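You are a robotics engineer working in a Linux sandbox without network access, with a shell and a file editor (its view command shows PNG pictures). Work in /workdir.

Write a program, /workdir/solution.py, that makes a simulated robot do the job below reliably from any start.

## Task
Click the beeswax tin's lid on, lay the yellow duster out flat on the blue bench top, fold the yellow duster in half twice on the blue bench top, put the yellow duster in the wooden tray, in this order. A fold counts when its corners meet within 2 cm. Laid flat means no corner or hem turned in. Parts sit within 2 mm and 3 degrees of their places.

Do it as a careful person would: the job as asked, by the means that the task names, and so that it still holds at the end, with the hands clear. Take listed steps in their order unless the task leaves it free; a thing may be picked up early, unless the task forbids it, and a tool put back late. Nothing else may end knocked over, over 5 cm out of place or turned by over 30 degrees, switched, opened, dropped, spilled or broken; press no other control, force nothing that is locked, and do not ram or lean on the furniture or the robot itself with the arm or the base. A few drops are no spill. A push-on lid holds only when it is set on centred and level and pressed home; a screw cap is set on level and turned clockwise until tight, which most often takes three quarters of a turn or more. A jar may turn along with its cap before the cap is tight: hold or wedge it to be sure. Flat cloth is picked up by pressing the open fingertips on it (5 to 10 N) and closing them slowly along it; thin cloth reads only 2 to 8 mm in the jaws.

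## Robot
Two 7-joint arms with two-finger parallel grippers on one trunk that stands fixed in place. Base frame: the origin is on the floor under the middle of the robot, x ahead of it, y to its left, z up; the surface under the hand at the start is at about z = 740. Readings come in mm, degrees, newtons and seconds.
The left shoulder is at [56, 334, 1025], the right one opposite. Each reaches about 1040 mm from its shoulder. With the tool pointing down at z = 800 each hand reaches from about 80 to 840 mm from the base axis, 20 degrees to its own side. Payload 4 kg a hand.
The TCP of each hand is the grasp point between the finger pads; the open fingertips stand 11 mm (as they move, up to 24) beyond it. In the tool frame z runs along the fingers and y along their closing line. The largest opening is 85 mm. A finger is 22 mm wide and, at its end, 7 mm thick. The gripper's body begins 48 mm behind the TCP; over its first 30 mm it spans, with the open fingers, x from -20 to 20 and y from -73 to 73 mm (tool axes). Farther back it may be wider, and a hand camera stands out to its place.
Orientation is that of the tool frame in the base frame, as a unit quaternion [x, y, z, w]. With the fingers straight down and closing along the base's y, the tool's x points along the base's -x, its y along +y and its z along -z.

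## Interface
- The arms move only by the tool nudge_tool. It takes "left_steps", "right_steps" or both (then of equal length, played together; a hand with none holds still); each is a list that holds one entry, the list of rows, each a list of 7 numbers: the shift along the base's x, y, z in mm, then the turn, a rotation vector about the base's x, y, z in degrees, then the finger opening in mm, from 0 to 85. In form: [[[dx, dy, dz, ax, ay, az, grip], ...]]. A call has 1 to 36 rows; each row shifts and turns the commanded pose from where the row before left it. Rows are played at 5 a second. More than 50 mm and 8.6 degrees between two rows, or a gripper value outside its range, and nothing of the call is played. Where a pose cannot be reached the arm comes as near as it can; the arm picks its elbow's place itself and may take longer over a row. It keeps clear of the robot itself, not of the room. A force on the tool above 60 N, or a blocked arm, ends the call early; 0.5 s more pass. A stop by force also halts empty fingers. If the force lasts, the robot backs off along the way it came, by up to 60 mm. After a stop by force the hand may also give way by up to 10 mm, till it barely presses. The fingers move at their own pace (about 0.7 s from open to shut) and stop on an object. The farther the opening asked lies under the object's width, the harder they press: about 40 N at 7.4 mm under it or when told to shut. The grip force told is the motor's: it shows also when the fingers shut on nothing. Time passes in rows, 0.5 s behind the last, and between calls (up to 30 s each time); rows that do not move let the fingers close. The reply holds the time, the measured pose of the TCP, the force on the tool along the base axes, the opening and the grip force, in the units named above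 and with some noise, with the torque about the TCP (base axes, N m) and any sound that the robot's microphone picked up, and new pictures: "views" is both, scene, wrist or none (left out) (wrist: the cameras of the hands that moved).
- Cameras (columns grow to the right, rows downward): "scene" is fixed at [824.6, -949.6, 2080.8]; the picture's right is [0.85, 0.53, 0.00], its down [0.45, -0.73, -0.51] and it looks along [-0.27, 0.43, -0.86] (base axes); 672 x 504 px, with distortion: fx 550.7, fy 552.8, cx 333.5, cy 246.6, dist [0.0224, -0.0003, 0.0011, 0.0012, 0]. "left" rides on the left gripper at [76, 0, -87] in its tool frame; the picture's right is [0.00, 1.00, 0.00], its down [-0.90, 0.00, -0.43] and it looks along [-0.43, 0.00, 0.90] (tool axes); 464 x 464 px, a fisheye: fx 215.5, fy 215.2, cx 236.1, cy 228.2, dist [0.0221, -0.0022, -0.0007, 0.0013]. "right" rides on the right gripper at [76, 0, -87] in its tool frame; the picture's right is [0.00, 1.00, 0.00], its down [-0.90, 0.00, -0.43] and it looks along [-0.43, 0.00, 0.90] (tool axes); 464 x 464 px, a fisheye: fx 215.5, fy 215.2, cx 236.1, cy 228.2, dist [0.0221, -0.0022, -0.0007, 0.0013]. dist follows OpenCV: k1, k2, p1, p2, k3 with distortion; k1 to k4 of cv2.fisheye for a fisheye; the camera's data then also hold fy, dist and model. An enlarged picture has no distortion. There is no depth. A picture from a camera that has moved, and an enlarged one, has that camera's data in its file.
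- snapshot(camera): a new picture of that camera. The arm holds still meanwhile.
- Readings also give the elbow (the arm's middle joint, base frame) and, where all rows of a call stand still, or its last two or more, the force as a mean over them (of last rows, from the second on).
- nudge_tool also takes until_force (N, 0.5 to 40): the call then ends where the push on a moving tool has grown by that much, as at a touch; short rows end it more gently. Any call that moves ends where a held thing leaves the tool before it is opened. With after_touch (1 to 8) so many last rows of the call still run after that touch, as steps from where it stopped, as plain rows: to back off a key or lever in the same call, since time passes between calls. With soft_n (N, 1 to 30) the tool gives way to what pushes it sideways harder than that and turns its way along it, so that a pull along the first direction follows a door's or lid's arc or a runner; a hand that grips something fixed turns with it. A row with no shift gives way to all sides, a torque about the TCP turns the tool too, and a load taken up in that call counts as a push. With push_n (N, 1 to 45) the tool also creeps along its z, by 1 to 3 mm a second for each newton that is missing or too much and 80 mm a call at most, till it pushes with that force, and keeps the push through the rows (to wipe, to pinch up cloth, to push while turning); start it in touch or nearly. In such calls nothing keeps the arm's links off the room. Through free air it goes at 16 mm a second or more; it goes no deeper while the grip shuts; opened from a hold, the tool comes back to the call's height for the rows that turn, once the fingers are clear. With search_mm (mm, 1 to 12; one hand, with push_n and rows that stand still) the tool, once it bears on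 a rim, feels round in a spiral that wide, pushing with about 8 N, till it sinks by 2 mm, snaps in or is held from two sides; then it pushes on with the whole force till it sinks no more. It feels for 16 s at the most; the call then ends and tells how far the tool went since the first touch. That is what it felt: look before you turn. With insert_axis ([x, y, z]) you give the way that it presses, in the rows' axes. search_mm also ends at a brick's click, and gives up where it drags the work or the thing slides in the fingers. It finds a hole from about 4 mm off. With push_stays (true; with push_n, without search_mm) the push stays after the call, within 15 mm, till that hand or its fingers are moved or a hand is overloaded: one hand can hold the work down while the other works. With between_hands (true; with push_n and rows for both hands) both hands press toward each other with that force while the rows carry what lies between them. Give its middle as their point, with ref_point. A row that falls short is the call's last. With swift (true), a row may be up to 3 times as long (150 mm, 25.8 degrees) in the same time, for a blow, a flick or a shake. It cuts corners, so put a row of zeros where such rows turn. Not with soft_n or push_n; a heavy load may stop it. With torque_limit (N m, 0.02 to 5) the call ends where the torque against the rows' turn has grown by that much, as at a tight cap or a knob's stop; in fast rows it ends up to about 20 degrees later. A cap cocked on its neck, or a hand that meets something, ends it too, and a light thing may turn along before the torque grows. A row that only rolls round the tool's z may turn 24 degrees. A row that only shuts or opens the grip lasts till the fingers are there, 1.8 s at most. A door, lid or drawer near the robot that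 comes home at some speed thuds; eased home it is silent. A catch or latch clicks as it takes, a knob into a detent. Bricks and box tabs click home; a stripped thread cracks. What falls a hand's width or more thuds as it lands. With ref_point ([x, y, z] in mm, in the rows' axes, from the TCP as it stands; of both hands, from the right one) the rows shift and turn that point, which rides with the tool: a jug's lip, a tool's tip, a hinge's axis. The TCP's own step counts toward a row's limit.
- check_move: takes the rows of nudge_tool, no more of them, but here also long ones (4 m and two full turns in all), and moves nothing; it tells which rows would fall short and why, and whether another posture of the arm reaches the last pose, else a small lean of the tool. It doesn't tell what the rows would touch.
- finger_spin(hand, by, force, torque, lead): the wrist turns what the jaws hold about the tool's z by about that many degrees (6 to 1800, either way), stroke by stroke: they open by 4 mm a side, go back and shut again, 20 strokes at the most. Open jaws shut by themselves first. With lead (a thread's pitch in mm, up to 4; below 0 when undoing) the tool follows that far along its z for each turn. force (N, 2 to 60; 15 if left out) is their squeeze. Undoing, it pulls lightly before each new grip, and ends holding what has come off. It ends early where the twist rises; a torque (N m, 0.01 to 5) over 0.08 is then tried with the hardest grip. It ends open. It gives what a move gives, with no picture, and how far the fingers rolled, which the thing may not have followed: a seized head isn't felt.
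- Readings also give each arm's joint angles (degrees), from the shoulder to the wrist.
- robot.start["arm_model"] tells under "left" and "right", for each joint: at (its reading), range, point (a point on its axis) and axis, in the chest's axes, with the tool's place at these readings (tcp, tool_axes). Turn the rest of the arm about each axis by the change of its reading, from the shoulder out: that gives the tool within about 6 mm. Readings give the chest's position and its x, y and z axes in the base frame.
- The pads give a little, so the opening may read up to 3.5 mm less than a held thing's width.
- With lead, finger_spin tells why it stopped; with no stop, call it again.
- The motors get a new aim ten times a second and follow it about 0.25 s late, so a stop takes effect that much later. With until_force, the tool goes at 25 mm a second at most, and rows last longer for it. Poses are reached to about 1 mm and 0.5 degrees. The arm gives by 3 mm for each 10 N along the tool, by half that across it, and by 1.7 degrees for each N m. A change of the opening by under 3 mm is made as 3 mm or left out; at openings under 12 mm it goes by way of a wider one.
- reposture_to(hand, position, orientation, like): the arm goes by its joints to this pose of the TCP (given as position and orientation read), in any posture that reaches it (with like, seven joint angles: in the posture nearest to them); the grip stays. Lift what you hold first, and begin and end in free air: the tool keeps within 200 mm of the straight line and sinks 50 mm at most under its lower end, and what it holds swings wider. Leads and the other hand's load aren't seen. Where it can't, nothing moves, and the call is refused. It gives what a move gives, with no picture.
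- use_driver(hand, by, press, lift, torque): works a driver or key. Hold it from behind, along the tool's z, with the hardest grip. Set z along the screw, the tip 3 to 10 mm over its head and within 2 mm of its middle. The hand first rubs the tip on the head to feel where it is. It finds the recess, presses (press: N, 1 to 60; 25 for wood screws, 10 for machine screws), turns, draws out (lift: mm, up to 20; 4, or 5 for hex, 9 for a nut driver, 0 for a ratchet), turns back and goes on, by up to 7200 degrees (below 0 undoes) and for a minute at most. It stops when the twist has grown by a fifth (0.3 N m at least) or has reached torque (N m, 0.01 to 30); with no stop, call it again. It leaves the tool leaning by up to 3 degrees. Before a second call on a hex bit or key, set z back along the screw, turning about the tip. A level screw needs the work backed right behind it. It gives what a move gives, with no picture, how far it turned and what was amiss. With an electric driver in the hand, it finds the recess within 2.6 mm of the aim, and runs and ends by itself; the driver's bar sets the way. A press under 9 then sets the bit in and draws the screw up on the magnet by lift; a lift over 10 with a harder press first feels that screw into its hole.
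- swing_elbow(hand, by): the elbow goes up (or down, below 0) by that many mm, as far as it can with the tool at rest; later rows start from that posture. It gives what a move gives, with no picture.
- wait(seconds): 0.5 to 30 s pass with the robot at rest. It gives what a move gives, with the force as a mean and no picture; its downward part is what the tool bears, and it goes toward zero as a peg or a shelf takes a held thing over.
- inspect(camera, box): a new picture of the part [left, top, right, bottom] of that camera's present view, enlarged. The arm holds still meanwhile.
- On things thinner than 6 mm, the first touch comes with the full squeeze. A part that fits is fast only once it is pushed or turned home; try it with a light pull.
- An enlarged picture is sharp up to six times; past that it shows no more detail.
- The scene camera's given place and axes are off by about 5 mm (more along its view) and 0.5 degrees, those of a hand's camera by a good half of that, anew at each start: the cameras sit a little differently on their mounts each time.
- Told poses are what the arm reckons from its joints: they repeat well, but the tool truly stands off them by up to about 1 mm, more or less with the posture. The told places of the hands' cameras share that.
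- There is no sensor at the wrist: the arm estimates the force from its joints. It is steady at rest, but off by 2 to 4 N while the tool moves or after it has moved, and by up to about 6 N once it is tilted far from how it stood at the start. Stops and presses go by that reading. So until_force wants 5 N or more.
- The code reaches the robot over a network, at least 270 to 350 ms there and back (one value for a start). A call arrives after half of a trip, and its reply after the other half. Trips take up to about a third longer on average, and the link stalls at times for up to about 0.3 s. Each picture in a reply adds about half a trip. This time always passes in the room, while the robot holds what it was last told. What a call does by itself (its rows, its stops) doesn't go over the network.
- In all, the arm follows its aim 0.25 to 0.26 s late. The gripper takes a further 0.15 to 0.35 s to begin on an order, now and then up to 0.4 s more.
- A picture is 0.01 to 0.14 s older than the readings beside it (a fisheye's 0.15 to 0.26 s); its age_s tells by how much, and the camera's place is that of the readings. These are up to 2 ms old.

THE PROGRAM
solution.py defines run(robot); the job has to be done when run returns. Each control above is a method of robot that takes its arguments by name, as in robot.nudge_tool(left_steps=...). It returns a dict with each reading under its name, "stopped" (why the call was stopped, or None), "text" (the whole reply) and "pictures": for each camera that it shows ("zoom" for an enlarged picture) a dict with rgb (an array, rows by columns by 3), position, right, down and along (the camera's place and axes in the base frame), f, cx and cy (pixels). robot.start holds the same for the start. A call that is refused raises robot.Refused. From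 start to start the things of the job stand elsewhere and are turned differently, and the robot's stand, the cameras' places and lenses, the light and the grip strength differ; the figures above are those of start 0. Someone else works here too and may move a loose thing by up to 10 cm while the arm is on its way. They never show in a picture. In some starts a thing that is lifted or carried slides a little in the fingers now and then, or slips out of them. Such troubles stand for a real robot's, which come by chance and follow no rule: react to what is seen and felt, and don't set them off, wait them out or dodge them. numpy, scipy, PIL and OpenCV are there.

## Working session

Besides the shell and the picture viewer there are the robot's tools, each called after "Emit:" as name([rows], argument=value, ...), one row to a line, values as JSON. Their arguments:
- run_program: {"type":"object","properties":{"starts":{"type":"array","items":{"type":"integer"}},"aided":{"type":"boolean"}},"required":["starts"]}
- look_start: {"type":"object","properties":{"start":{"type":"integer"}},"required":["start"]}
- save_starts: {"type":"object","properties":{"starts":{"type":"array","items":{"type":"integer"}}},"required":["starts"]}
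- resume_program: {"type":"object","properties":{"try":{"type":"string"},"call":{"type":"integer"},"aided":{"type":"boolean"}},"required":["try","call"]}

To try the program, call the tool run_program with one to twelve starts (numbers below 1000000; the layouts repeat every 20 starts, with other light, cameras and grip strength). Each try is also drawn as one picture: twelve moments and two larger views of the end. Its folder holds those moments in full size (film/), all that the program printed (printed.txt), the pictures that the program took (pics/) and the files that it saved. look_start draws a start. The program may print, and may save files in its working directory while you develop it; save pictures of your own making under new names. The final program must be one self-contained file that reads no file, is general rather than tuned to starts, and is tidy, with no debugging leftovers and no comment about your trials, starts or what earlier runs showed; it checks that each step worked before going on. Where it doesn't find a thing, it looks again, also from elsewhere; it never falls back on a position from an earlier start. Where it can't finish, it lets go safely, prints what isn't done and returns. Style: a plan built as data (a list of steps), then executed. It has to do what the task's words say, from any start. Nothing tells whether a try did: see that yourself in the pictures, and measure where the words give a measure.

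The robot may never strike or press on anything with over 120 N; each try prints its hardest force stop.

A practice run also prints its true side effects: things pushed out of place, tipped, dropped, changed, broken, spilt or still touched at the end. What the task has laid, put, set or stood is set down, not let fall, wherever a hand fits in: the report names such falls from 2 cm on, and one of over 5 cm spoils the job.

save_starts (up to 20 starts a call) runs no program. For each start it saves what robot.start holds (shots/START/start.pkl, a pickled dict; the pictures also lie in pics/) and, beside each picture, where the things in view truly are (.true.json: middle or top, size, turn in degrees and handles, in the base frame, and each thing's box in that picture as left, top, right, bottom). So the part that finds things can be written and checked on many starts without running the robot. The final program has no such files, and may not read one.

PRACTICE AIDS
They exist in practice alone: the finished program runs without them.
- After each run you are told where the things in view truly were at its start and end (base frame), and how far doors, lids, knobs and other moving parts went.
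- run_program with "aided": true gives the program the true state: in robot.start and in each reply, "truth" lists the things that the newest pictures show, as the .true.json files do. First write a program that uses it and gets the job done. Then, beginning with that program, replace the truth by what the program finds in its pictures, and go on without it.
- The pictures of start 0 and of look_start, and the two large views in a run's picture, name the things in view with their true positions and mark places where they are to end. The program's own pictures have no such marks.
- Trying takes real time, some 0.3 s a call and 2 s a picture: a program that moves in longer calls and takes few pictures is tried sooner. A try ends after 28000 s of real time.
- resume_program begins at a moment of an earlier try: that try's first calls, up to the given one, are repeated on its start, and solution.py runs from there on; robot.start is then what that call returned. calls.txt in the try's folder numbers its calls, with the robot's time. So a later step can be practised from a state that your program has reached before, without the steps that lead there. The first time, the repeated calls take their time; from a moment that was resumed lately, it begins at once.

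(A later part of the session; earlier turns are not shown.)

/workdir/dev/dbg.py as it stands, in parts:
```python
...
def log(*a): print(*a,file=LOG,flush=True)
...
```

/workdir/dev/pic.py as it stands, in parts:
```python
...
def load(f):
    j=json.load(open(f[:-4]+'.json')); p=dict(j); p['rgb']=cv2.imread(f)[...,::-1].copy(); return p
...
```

```bash
cd /workdir/dev; python3 - <<'E'
import re,glob,pickle,numpy as np
s=pickle.load(open(glob.glob('/workdir/shots/0/start.pkl')[0],'rb'))
for h in ('left','right'): print(h,[j['range'] for j in s['arm_model'][h]['joints']] if 'joints' in s['arm_model'][h] else s['arm_model'][h])
for d in sorted(glob.glob('/workdir/runs/042_start*')):
    o=[]
    for l in open(d+'/log.txt'):
        if l.startswith('[view_from]'):
            m=re.findall(r'\[([-\d ]+)\]',l)[-2:]
            a=[list(map(int,x.split())) for x in m]; o.append(f"{a[0][0]},{a[0][2]}/{a[1][0]},{a[1][2]}")
    print(d[-7:],' '.join(o[8::3]))
E
python3 sm.py '042_start[0-3]' | cut -c1-170
```

```text
left {'at': [-44.81, 28.64, -74.05, 92.89, 27.96, 79.81, 147.45], 'range': [[-175.0, 175.0], [-126.0, 126.0], [-175.0, 175.0], [2.0, 145.0], [-175.0, 175.0], [-117.0, 117.0], [-175.0, 175.0]], 'point': [[60.0, 330.0, -128.4], [56.2, 333.8, 0.0], [123.3, 409.4, 184.6], [192.2, 475.4, 372.2], [362.7, 360.2, 338.5], [450.6, 304.1, 319.9], [450.7, 303.9, 152.4]], 'axis': [[0.0, 0.0, -1.0], [-0.7047, 0.7095, 0.0], [0.3401, 0.3378, 0.8776], [0.4051, 0.7896, -0.4609], [0.8304, -0.5286, -0.1758], [0.5371, 0.8435, 0.0007], [0.0014, 0.0, -1.0]], 'slides': [False, False, False, False, False, False, False], 'tcp': [450.9, 303.9, 10.4], 'tool_axes': [[-1.0, -0.0012, -0.0014], [-0.0012, 1.0, 0.0], [0.0014, 0.0, -1.0]]}
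right {'at': [34.8, 16.58, -10.28, 85.21, 3.21, 78.47, 134.83], 'range': [[-175.0, 175.0], [-126.0, 126.0], [-175.0, 175.0], [2.0, 145.0], [-175.0, 175.0], [-117.0, 117.0], [-175.0, 175.0]], 'point': [[60.0, -330.0, -128.4], [63.1, -334.4, 0.0], [116.0, -305.4, 201.6], [160.8, -266.6, 403.6], [300.1, -117.0, 362.3], [373.1, -43.2, 341.1], [373.5, -43.5, 173.7]], 'axis': [[0.0, 0.0, 1.0], [-0.5706, 0.8212, 0.0], [-0.2344, -0.1629, -0.9584], [-0.7019, 0.7104, 0.0509], [-0.6898, -0.6959, 0.1997], [-0.7108, 0.7034, -0.004], [-0.0029, 0.0027, 1.0]], 'slides': [False, False, False, False, False, False, False], 'tcp': [373.9, -43.9, 31.6], 'tool_axes': [[-1.0, -0.0022, -0.0029], [-0.0022, 1.0, -0.0027], [0.0029, -0.0027, -1.0]]}
_start0 34,-5/-9,17 34,-1/33,108 46,-9/31,113 36,1/36,100 44,2/34,78 75,83/28,66 66,82/-39,-18 36,11/-26,-2 56,14/-50,-31 63,72/-18,7 -1,27/-45,-20
_start1 25,-21/-12,15 9,-9/30,70 10,-25/30,70 22,-23/28,65 23,-16/29,69 26,-14/28,66 12,-38/27,64 16,-30/24,61 -18,7/34,50
start10 10,27/-9,18 31,8/-19,6 34,-2/-27,-4 11,-52/-21,4 26,-19/-28,-6 40,-8/16,48 42,-13/96,98
start11 28,-10/-17,8 18,-16/-17,9 29,-1/-17,8 38,6/-17,8 34,-32/-17,9 45,-16/-37,-16 45,-17/-54,-38 46,-9/-51,-33 35,-4/-50,-32 35,-11/-50,-31 38,-12/-37,-16 30,-10/-69,-60 30,-10/-64,-52
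start13 0,10/-11,16 39,-4/-11,16 31,-4/-26,-3 66,84/-58,-43 65,82/-21,4 14,-56/-19,6 -78,-84/-48,-74
start14 15,-6/-20,5 30,-7/-1,28 38,13/0,28 32,-11/-8,19 39,2/-32,-10 38,-5/-22,2 28,-14/27,65 28,-14/37,93 23,-35/37,95 23,-38/36,102 -36,-14/33,69
start18 40,-9/-10,17 33,-4/-17,9 37,-21/-14,12 44,-1/-10,17 64,66/-18,8 68,82/-13,14 66,74/-8,19 44,-8/-25,-1 64,46/-24,-1
start19 34,-7/-18,8 27,-36/31,72 28,-21/36,97 29,-12/-20,5 26,-11/37,87 16,-6/36,86 28,-7/36,86 16,-5/36,86 32,6/37,86 42,1/37,94 37,2/36,84 34,-6/21,55 34,-7/36,99
_start2 33,-12/-20,5 32,-10/-26,-3 36,-13/-17,8 31,-21/-11,16 34,-19/13,45 33,-16/-9,17 34,-16/-3,25 33,-16/26,63 33,-16/22,57 31,-30/-12,15
_start3 42,-1/-12,13 32,-6/21,55 30,-7/8,39 30,-14/-17,7 35,-19/-4,24 30,-12/-7,21 30,-12/-27,-4 41,19/-34,-12 31,3/-34,-12
_start4 87,67/-10,16 85,68/-10,16 34,-9/23,59 80,85/-24,0 64,76/-30,-7 175,86/-49,-30 175,91/-49,-30 175,90/-34,-12 176,92/-34,-12 175,96/-34,-12 176,94/-34,-12 176,94/-35,-12 175,94/-34,-12 175,94/-34,-12 176,94/-34,-12 175,94/-34,-12 176,90/-34,-12 175,90/-34,-12 176,91/-34,-12 176,91/-34,-12 175,91/-34,-12 176,91/-34,-12 176,91/-34,-12 176,91/-34,-12 175,91/-34,-12 175,90/-34,-12 176,89/-34,-12 176,90/-34,-12 176,90/-34,-12 176,90/-34,-12 176,96/-34,-12 176,96/-34,-12 175,95/-34,-12 175,95/-34,-12 175,92/-34,-12 176,92/-34,-12 175,91/-34,-12 175,91/-34,-11 175,90/-33,-12 175,90/-34,-11 175,90/-34,-11 176,90/-34,-11 175,90/-34,-11 175,90/-33,-11 176,91/-33,-11 175,90/-33,-11 175,90/-33,-11 175,90/-33,-11 176,90/-33,-11 175,91/-33,-11 176,91/-33,-11 176,90/-33,-11 175,93/-33,-11 175,96/-33,-11 175,95/-33,-11 175,95/-33,-11 175,95/-33,-11 175,93/-33,-11 175,93/-33,-11 175,93/-33,-11 175,93/-33,-11 175,93/-33,-11 175,93/-33,-11 175,93/-33,-11 175,93/-33,-11 175,93/-33,-11 175,93/-33,-11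 175,93/-33,-11
_start8 26,1/-15,11 30,-2/16,49 47,15/-11,15 39,18/-14,12 38,16/-17,8 32,1/1,30 30,-6/0,29 41,23/36,85 38,18/35,79
===== 042_start0
 1 #52 t82 A0.22 h0.50 000 fl[60] s171,178,119,144 | o0.21 [83,131,77,96,67,178] => tip tn0 g4.1/40
 2 #72 t127 A0.27 h0.62 000 fl[36] s274,161,206,97 | o0.27 [36,294,134,140,266,169] => hem165 tn24 g4.3/40 4.8/12
 3 #89 t158 A0.37 h0.66 000 fl[14] s130,226,300,152 | o0.35 [30,186,230,273,174,302] => tip tn36 g4.8/21
 4 #107 t194 A0.40 h0.38 000 fl[] s296,126,254,154 | o0.38 [27,274,12,275,268,283] => tip^ tn-19 g6.0/19
 5 #123 t227 A0.40 h0.34 000 fl[55,36] s331,97,316,109 | o0.39 [29,256,30,306,278,283] => tip tn42 g3.2/16
 6 #139 t262 A0.64 h0.77 000 fl[] s325,176,333,217 | o0.62 [218,291,162,329,181,449] => hem285 tn-23 g2.0/40 2.4/40
 7 #156 t294 A0.96 h0.91 000 fl[] s311,320,330,322 | o0.92 [323,330,322,313,451,460] => hem285 tn0 g2.4/18 2.4/40
 8 #175 t333 A1.00 h1.00 000 fl[] s338,333,336,293 | o0.97 [296,336,336,335,471,450] => hem273 tn2 g3.2/40 2.4/40
 9 #193 t378 A1.01 h1.00 000 fl[] s335,328,329,308 | o0.97 [320,328,330,335,467,461] => hem281 tn-3 g2.8/15 2.4/40
10 #211 t417 A0.91 h1.00 000 fl[] s336,283,326,303 | o0.88 [303,329,286,336,442,447] => hem289 tn-2 g2.8/10 2.4/39
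11 #228 t450 A0.93 h0.90 000 fl[] s330,317,334,291 | o0.89 [293,335,320,326,447,455] => hem285 tn-4 g2.4/40 2.4/40
12 #247 t488 A0.95 h0.99 000 fl[] s337,292,330,322 | o0.92 [323,332,296,338,455,456] => hem270 tn-91 g2.4/40 2.4/40
13 #266 t534 A0.98 h1.00 000 fl[] s333,329,323,297 | o0.94 [324,337,334,300,451,464] => hem279 tn-2 g2.4/40 2.4/40
14 #284 t574 A0.97 h1.00 000 fl[] s330,320,326,300 | o0.93 [330,324,334,303,453,461] => hem282 tn87 g2.4/40 2.4/40
15 #302 t611 A0.85 h0.89 000 fl[] s335,267,334,286 | o0.83 [301,336,269,320,443,426] => hem289 tn1 g2.4/40 2.4/40
16 #321 t650 A1.01 h1.00 100 fl[] s334,326,331,320 | o0.97 [319,335,330,336,471,462] => two^ tn-0 g2.4/40 4.1/10
17 #344 t700 A0.53 h0.63 000 fl[41,27,18] s320,145,336,181 | o0.49 [41,324,19,324,342,306] => hem285 tn2 g2.4/40 3.2/12
18 #361 t734 A0.51 h0.60 000 fl[14] s343,112,258,259 | o0.49 [226,309,46,309,345,300] => tip^ tn-93 g8.8/38
19 #377 t768 A0.35 h0.62 000 fl[30,30,20,19] s301,60,316,171 | o0.35 [55,302,39,259,290,275] => hem262 tn-2 g2.4/39 4.1/25
20 #394 t801 A0.57 h0.86 000 fl[64,28,11] s329,298,132,204 | o0.55 [318,329,37,303,330,294] => hem265 tn-59 g2.4/10 2.8/11
21 #410 t838 A0.91 h0.90 000 fl[] s326,298,319,303 | o0.87 [323,304,328,297,450,435] => hem285 tn-3 g2.4/40 2.4/40
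22 #427 t872 A1.02 h1.00 100 fl[] s329,323,330,333 | o0.98 [334,335,332,326,475,463] => two^ tn1 g3.2/40 3.2/40
23 #451 t913 A0.48 h0.68 010 fl[10] s339,144,346,150 | o0.47 [336,5,333,11,340,329] TWO => two^ tn-91 g6.9/17 3.2/40
24 #472 t954 A0.27 h0.54 001 fl[21] s150,164,164,184 | o0.26 [31,5,12,26,35,9] => tip^ tn-85 g11.2/39
   IN TRAY | o0.26 [15,3,16,27,17,16]
===== 042_start1
 1 #49 t77 A0.24 h0.47 000 fl[43] s201,167,132,164 | o0.22 [114,174,68,120,89,222] => tip tn-5 g9.6/43
 2 #67 t114 A0.28 h0.49 000 fl[43] s286,26,282,95 | o0.27 [146,267,87,178,131,292] => tip tn-40 g9.0/43
 3 #85 t148 A0.29 h0.40 000 fl[32] s263,174,164,95 | o0.28 [153,260,69,90,121,205] => tip tn14 g2.6/43
 4 #101 t181 A0.59 h0.70 000 fl[14] s319,98,328,192 | o0.57 [320,276,150,132,171,398] => hem193 tn21 g6.1/32 2.9/10
 5 #117 t212 A0.84 h0.96 000 fl[] s293,302,321,233 | o0.79 [319,296,276,228,426,358] => hem258 tn-4 g2.9/14 2.9/10
 6 #133 t243 A1.01 h0.96 100 fl[] s333,335,326,317 | o0.95 [320,330,333,318,467,453] => two^ tn1 g3.2/43 2.9/43
 7 #155 t278 A0.53 h0.70 000 fl[41] s333,163,322,166 | o0.51 [334,31,333,33,344,326] => hem289 tn-1 g2.9/43 2.9/42
 8 #177 t319 A0.42 h0.66 000 fl[16] s353,134,344,112 | o0.39 [320,29,329,31,332,318] => hem249 tn4 g2.9/43 10.2/36
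 9 #195 t354 A0.92 h0.81 000 fl[] s317,299,328,298 | o0.86 [324,279,318,292,434,425] => hem281 tn-7 g2.6/43 2.6/42
10 #213 t391 A0.97 h0.95 000 fl[] s334,304,326,314 | o0.93 [323,304,337,315,461,444] => hem293 tn-7 g2.6/43 2.9/14
11 #231 t428 A0.98 h1.00 000 fl[] s333,298,335,323 | o0.93 [333,296,332,323,455,453] => hem293 tn4 g2.6/42 2.6/43
12 #249 t462 A0.98 h0.94 000 fl[] s337,319,311,326 | o0.93 [308,320,337,328,467,446] => hem293 tn-1 g2.6/43 2.6/43
13 #268 t499 A0.94 h0.87 000 fl[] s314,312,334,324 | o0.89 [333,309,315,324,458,447] => hem289 tn3 g2.9/10 2.6/43
14 #286 t536 A0.91 h0.96 000 fl[] s337,311,315,295 | o0.87 [313,310,336,296,449,439] => hem277 tn94 g6.4/16 2.6/43
15 #304 t576 A0.99 h0.82 000 fl[] s318,334,334,322 | o0.94 [325,332,334,317,463,462] => hem289 tn2 g2.6/43 2.9/10
16 #322 t612 A0.94 h0.95 000 fl[] s335,299,331,309 | o0.91 [308,328,299,334,452,446] => hem289 tn-0 g2.6/17 2.6/44
17 #340 t647 A1.02 h0.89 000 fl[] s328,334,338,332 | o0.97 [328,334,333,327,469,466] => hem289 tn-1 g2.6/43 2.6/43
18 #358 t683 A1.04 h1.00 100 fl[] s338,332,331,325 | o0.99 [322,330,331,336,467,467] => two^ tn2 g2.6/43 3.2/44
19 #380 t719 A0.51 h0.68 010 fl[] s339,143,348,164 | o0.49 [5,335,5,337,337,335] SLANT => tip^ tn-90 g3.8/12
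20 #398 t754 A0.27 h0.54 001 fl[] s166,150,162,170 | o0.26 [9,2,2,11,9,3] => tip^ tn-99 g6.1/14
   IN TRAY | o0.23 [4,6,6,6,9,2]
===== 042_start2
 1 #48 t75 A0.22 h0.41 000 fl[56,25] s191,174,99,175 | o0.21 [89,160,88,132,94,218] => tip tn-66 g4.3/28
 2 #66 t109 A0.59 h0.46 000 fl[] s250,302,317,150 | o0.55 [276,280,182,162,28,402] => tip^ tn7 g2.3/28
 3 #84 t144 A0.56 h0.55 000 fl[100,36] s254,128,304,218 | o0.53 [56,136,166,232,85,266] => tip tn-50 g3.2/28
 4 #104 t184 A0.31 h0.61 000 fl[57] s221,129,260,130 | o0.3 [143,64,110,300,194,171] => tip tn35 g4.1/20
 5 #120 t218 A0.57 h0.53 000 fl[108] s233,165,328,187 | o0.53 [94,147,243,293,55,369] => tip tn10 g4.1/28
 6 #138 t256 A0.50 h0.73 000 fl[17] s303,183,329,84 | o0.48 [236,243,139,171,150,362] => tip^ tn4 g3.2/28
 7 #156 t292 A0.50 h0.65 000 fl[83,30] s252,288,60,361 | o0.47 [225,263,246,122,147,328] => hem209 tn25 g6.1/10 2.3/27
 8 #172 t323 A0.55 h0.82 000 fl[55,51] s249,320,203,245 | o0.54 [201,324,248,241,300,403] => tip tn-104 g2.0/28
 9 #191 t362 A0.34 h0.50 000 fl[48] s299,34,319,79 | o0.32 [251,122,68,309,325,89] => tip tn150 g5.5/18
10 #209 t398 A0.27 h0.45 000 fl[66,37,35] s195,198,129,200 | o0.26 [194,178,185,269,193,88] => tip tn2 g2.9/12
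11 #225 t432 A0.36 h0.62 000 fl[41,34,19] s347,93,368,38 | o0.35 [285,156,113,307,378,45] => tip tn-26 g8.1/21
12 #241 t466 A0.38 h0.63 000 fl[38,26,26,14] s334,120,390,34 | o0.38 [298,140,116,305,400,32] => tip tn-8 g2.0/28
13 #259 t505 A0.36 h0.34 000 fl[63] s312,49,359,138 | o0.35 [76,266,284,71,285,19] => tip tn-120 g4.1/10
14 #274 t542 A0.25 h0.73 000 fl[37,23,22,19] s200,179,172,98 | o0.24 [193,212,100,103,190,192] => tip tn125 g13.6/17
15 #289 t575 A0.30 h0.72 000 fl[34,29,12] s256,76,296,57 | o0.29 [125,83,79,257,189,162] => tip tn40 g7.5/23
16 #305 t606 A0.38 h0.45 000 fl[30] s53,356,129,312 | o0.37 [222,123,70,260,314,117] => tip tn131 g3.5/11
17 #321 t639 A0.37 h0.34 000 fl[30,15] s344,163,264,90 | o0.37 [119,243,91,272,362,154] => tip tn-26 g5.2/14
18 #337 t675 A0.30 h0.29 000 fl[31,23] s375,51,354,80 | o0.3 [127,250,146,231,376,106] => tip tn-25 g3.5/28
19 #357 t718 A0.32 h0.27 000 fl[28,20] s360,42,361,80 | o0.32 [143,226,115,259,369,117] => tip tn-20 g2.3/28
20 #375 t757 A0.35 h0.50 000 fl[35] s398,79,346,91 | o0.33 [150,242,116,277,391,127] => tip tn42 g2.0/27
21 #393 t795 A0.42 h0.71 000 fl[17,11] s385,66,381,46 | o0.41 [323,106,204,218,412,142] => tip^ tn-1 g4.3/13
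22 #409 t828 A0.54 h0.73 000 fl[94,86,28] s280,131,326,245 | o0.51 [245,320,249,128,373,181] => hem277 tn-41 g2.9/28 2.9/28
23 #428 t867 A0.95 h0.80 000 fl[] s327,318,317,312 | o0.91 [318,310,327,326,463,443] => hem271 tn93 g2.9/28 2.3/28
24 #447 t902 A0.83 h0.97 000 fl[] s318,263,325,295 | o0.8 [319,296,327,262,425,428]
===== 042_start3
 1 #47 t76 A0.23 h0.51 000 fl[45,15] s170,170,106,196 | o0.22 [84,197,62,153,127,233] => tip tn97 g3.9/26
 2 #65 t111 A0.48 h0.44 000 fl[90] s319,167,361,83 | o0.44 [273,302,119,136,35,403] => tip tn-40 g2.8/26
 3 #83 t149 A0.39 h0.40 000 fl[] s369,69,268,222 | o0.37 [208,218,208,170,358,58] => tip tn-25 g3.9/15
 4 #99 t180 A0.59 h0.42 000 fl[] s366,145,348,85 | o0.55 [243,181,186,252,407,23] => tip^ tn1 g2.3/26
 5 #117 t217 A0.42 h0.60 000 fl[68,41,38] s360,81,372,55 | o0.39 [135,193,228,110,318,36] => tip tn-31 g2.3/26
 6 #135 t255 A0.42 h0.31 000 fl[34] s306,80,397,107 | o0.4 [251,126,229,148,369,108] => tip tn-13 g3.7/10
 7 #151 t288 A0.41 h0.27 000 fl[32] s326,75,392,91 | o0.39 [229,137,220,145,360,89] => tip tn-23 g3.2/25
 8 #171 t326 A0.31 h0.30 000 fl[28,20] s306,67,303,93 | o0.3 [173,128,218,84,285,130] => tip tn-93 g10.3/24
 9 #187 t360 A0.40 h0.61 000 fl[26] s408,31,422,14 | o0.38 [244,215,297,207,416,87] => tip^ tn-59 g3.2/21
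10 #205 t399 A0.34 h0.51 000 fl[21,19] s365,54,351,38 | o0.33 [128,213,187,147,320,26] => tip tn-43 g6.0/15
11 #223 t434 A0.32 h0.50 000 fl[25] s351,67,341,17 | o0.31 [136,220,169,219,355,103] => tip tn98 g4.8/14
12 #239 t468 A0.42 h0.45 000 fl[22] s322,81,258,212 | o0.39 [40,255,167,221,289,182] => tip^ tn-23 g2.8/25
13 #255 t501 A0.45 h0.61 000 fl[71,15] s322,52,354,142 | o0.43 [98,283,202,174,340,175] => tip tn23 g2.3/25
14 #273 t536 A0.48 h0.62 000 fl[] s437,123,387,27 | o0.46 [305,163,248,209,450,136] => tip^ tn3 g3.2/10
15 #289 t570 A0.43 h0.50 000 fl[64] s355,233,317,50 | o0.41 [142,243,286,191,362,88] => tip tn19 g2.1/26
16 #307 t607 A0.31 h0.63 000 fl[37,28,13] s410,49,389,18 | o0.3 [297,196,211,203,411,128] => tip tn2 g6.4/11
17 #323 t638 A0.38 h0.45 000 fl[75,25] s392,193,295,38 | o0.37 [211,222,292,153,399,72] => tip tn21 g2.1/26
18 #339 t670 A0.37 h0.80 000 fl[] s382,160,254,126 | o0.37 [255,132,194,214,379,65] => tip tn-63 g9.2/22
19 #355 t701 A0.41 h0.53 000 fl[29] s439,90,362,55 | o0.39 [178,262,208,230,427,113] => tip tn13 g4.8/11
20 #371 t734 A0.44 h0.57 000 fl[24,21,20] s428,38,454,26 | o0.42 [262,276,278,239,448,24] => tip tn-25 g3.2/25
21 #389 t771 A0.31 h0.52 000 fl[22,20] s426,148,339,35 | o0.3 [226,217,223,211,432,29] => tip tn16 g4.4/11
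22 #405 t804 A0.31 h0.51 000 fl[15] s324,44,406,138 | o0.32 [276,176,172,276,446,19] => tip tn15 g8.1/23
23 #421 t835 A0.39 h0.55 000 fl[23] s343,156,301,105 | o0.37 [240,159,207,212,398,90] => tip tn1 g3.2/26
24 #439 t872 A0.34 h0.51 000 fl[19] s366,25,419,116 | o0.33 [226,185,202,209,404,17] => tip tn8 g4.8/11
25 #455 t903 A0.43 h0.70 000 fl[54,28] s388,79,415,22 | o0.42 [193,225,303,111,413,90]
```

```bash
cd /workdir/dev; grep -c 'MOVED? True' ../runs/042*/log.txt; grep -h 'TRAY Tray' ../runs/042*/log.txt | cut -c1-220; grep -l 'IN TRAY True' ../runs/0*/log.txt; ls ../runs/042_start0/pics | tail -6; ls ../runs/042_start0
```

```text
../runs/042_start0/log.txt:0
../runs/042_start1/log.txt:0
../runs/042_start10/log.txt:0
../runs/042_start11/log.txt:0
../runs/042_start13/log.txt:0
../runs/042_start14/log.txt:0
../runs/042_start18/log.txt:0
../runs/042_start19/log.txt:0
../runs/042_start2/log.txt:0
../runs/042_start3/log.txt:0
../runs/042_start4/log.txt:0
../runs/042_start8/log.txt:0
   TRAY Tray(centre=array([ 390., -471.]), yaw=4, match=0.7906250357627869) {'name': 'duster tray', 'top': [391.0, -471.0, 745.0], 'size': [233.0, 223.0], 'yaw': -87.0}
   TRAY Tray(centre=array([ 483., -325.]), yaw=-4, match=0.784375011920929) {'name': 'duster tray', 'top': [483.0, -326.0, 745.0], 'size': [233.0, 223.0], 'yaw': -95.0}
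   TRAY Tray(centre=array([ 577., -460.]), yaw=2, match=0.7180187106132507) {'name': 'duster tray', 'top': [575.0, -466.0, 745.0], 'size': [233.0, 223.0], 'yaw': -87.0}
   TRAY Tray(centre=array([ 519., -421.]), yaw=0, match=0.82606440782547) {'name': 'duster tray', 'top': [518.0, -420.0, 745.0], 'size': [233.0, 223.0], 'yaw': -90.0}
../runs/028_start7/log.txt
../runs/029_start7/log.txt
../runs/032_start7/log.txt
../runs/033_start7/log.txt
../runs/034_start7/log.txt
../runs/036_start7/log.txt
../runs/041_start7/log.txt
../runs/042_start0/log.txt
../runs/042_start1/log.txt
../runs/042_start13/log.txt
../runs/042_start14/log.txt
543_zoom.json
543_zoom.png
547_zoom.json
547_zoom.png
549_right.json
549_right.png
calls.txt
film
film.png
log.txt
pics
printed.txt
solution.py
x001_look.pkl
x001_look.png
x002_look.pkl
x002_look.png
x003_look.pkl
x003_look.png
x004_look.pkl
x004_look.png
x005_look.pkl
x005_look.png
x006_look.pkl
x006_look.png
x007_look.pkl
x007_look.png
x008_look.pkl
x008_look.png
x009_look.pkl
x009_look.png
x010_look.pkl
x010_look.png
x011_look.pkl
x011_look.png
x012_look.pkl
x012_look.png
x013_look.pkl
x013_look.png
x014_look.pkl
x014_look.png
x015_look.pkl
x015_look.png
x016_look.pkl
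x016_look.png
x016_s01_pinch.jpg
x016_s02_way4.jpg
x016_s03_way9.jpg
x016_s04_end.jpg
x017_look.pkl
x017_look.png
x018_look.pkl
x018_look.png
x019_look.pkl
x019_look.png
x020_look.pkl
x020_look.png
x021_look.pkl
x021_look.png
x022_look.pkl
x022_look.png
x022_s05_pinch.jpg
x022_s06_way4.jpg
x022_s07_way9.jpg
x022_s08_end.jpg
x023_look.pkl
x023_look.png
x023_s09_pinch.jpg
x023_s10_way4.jpg
x023_s11_way9.jpg
x023_s12_end.jpg
x024_look.pkl
x024_look.png
x024_s13_pinch.jpg
x024_s14_part.jpg
x024_s15_way4.jpg
x024_s16_way6.jpg
x024_s17_end.jpg
```

```bash
cd /workdir/dev; python3 - <<'E'
import cv2,glob,numpy as np
ims=[]
for s in (0,1,13,14):
    f=sorted(glob.glob(f'/workdir/runs/042_start{s}/pics/*_right.png'))[-1]; im=cv2.imread(f)[40:240,136:336]; ims.append(cv2.resize(im,None,fx=2.3,fy=2.3,interpolation=cv2.INTER_CUBIC))
cv2.imwrite('s.png',np.hstack(ims))
E
ls ../runs/042_start0/calls.txt; head -5 ../runs/042_start0/calls.txt
```

```text
../runs/042_start0/calls.txt
1 7.8 s reposture_to
2 15.8 s reposture_to
3 16.2 s snapshot
4 16.6 s snapshot
5 19.4 s nudge_tool
```

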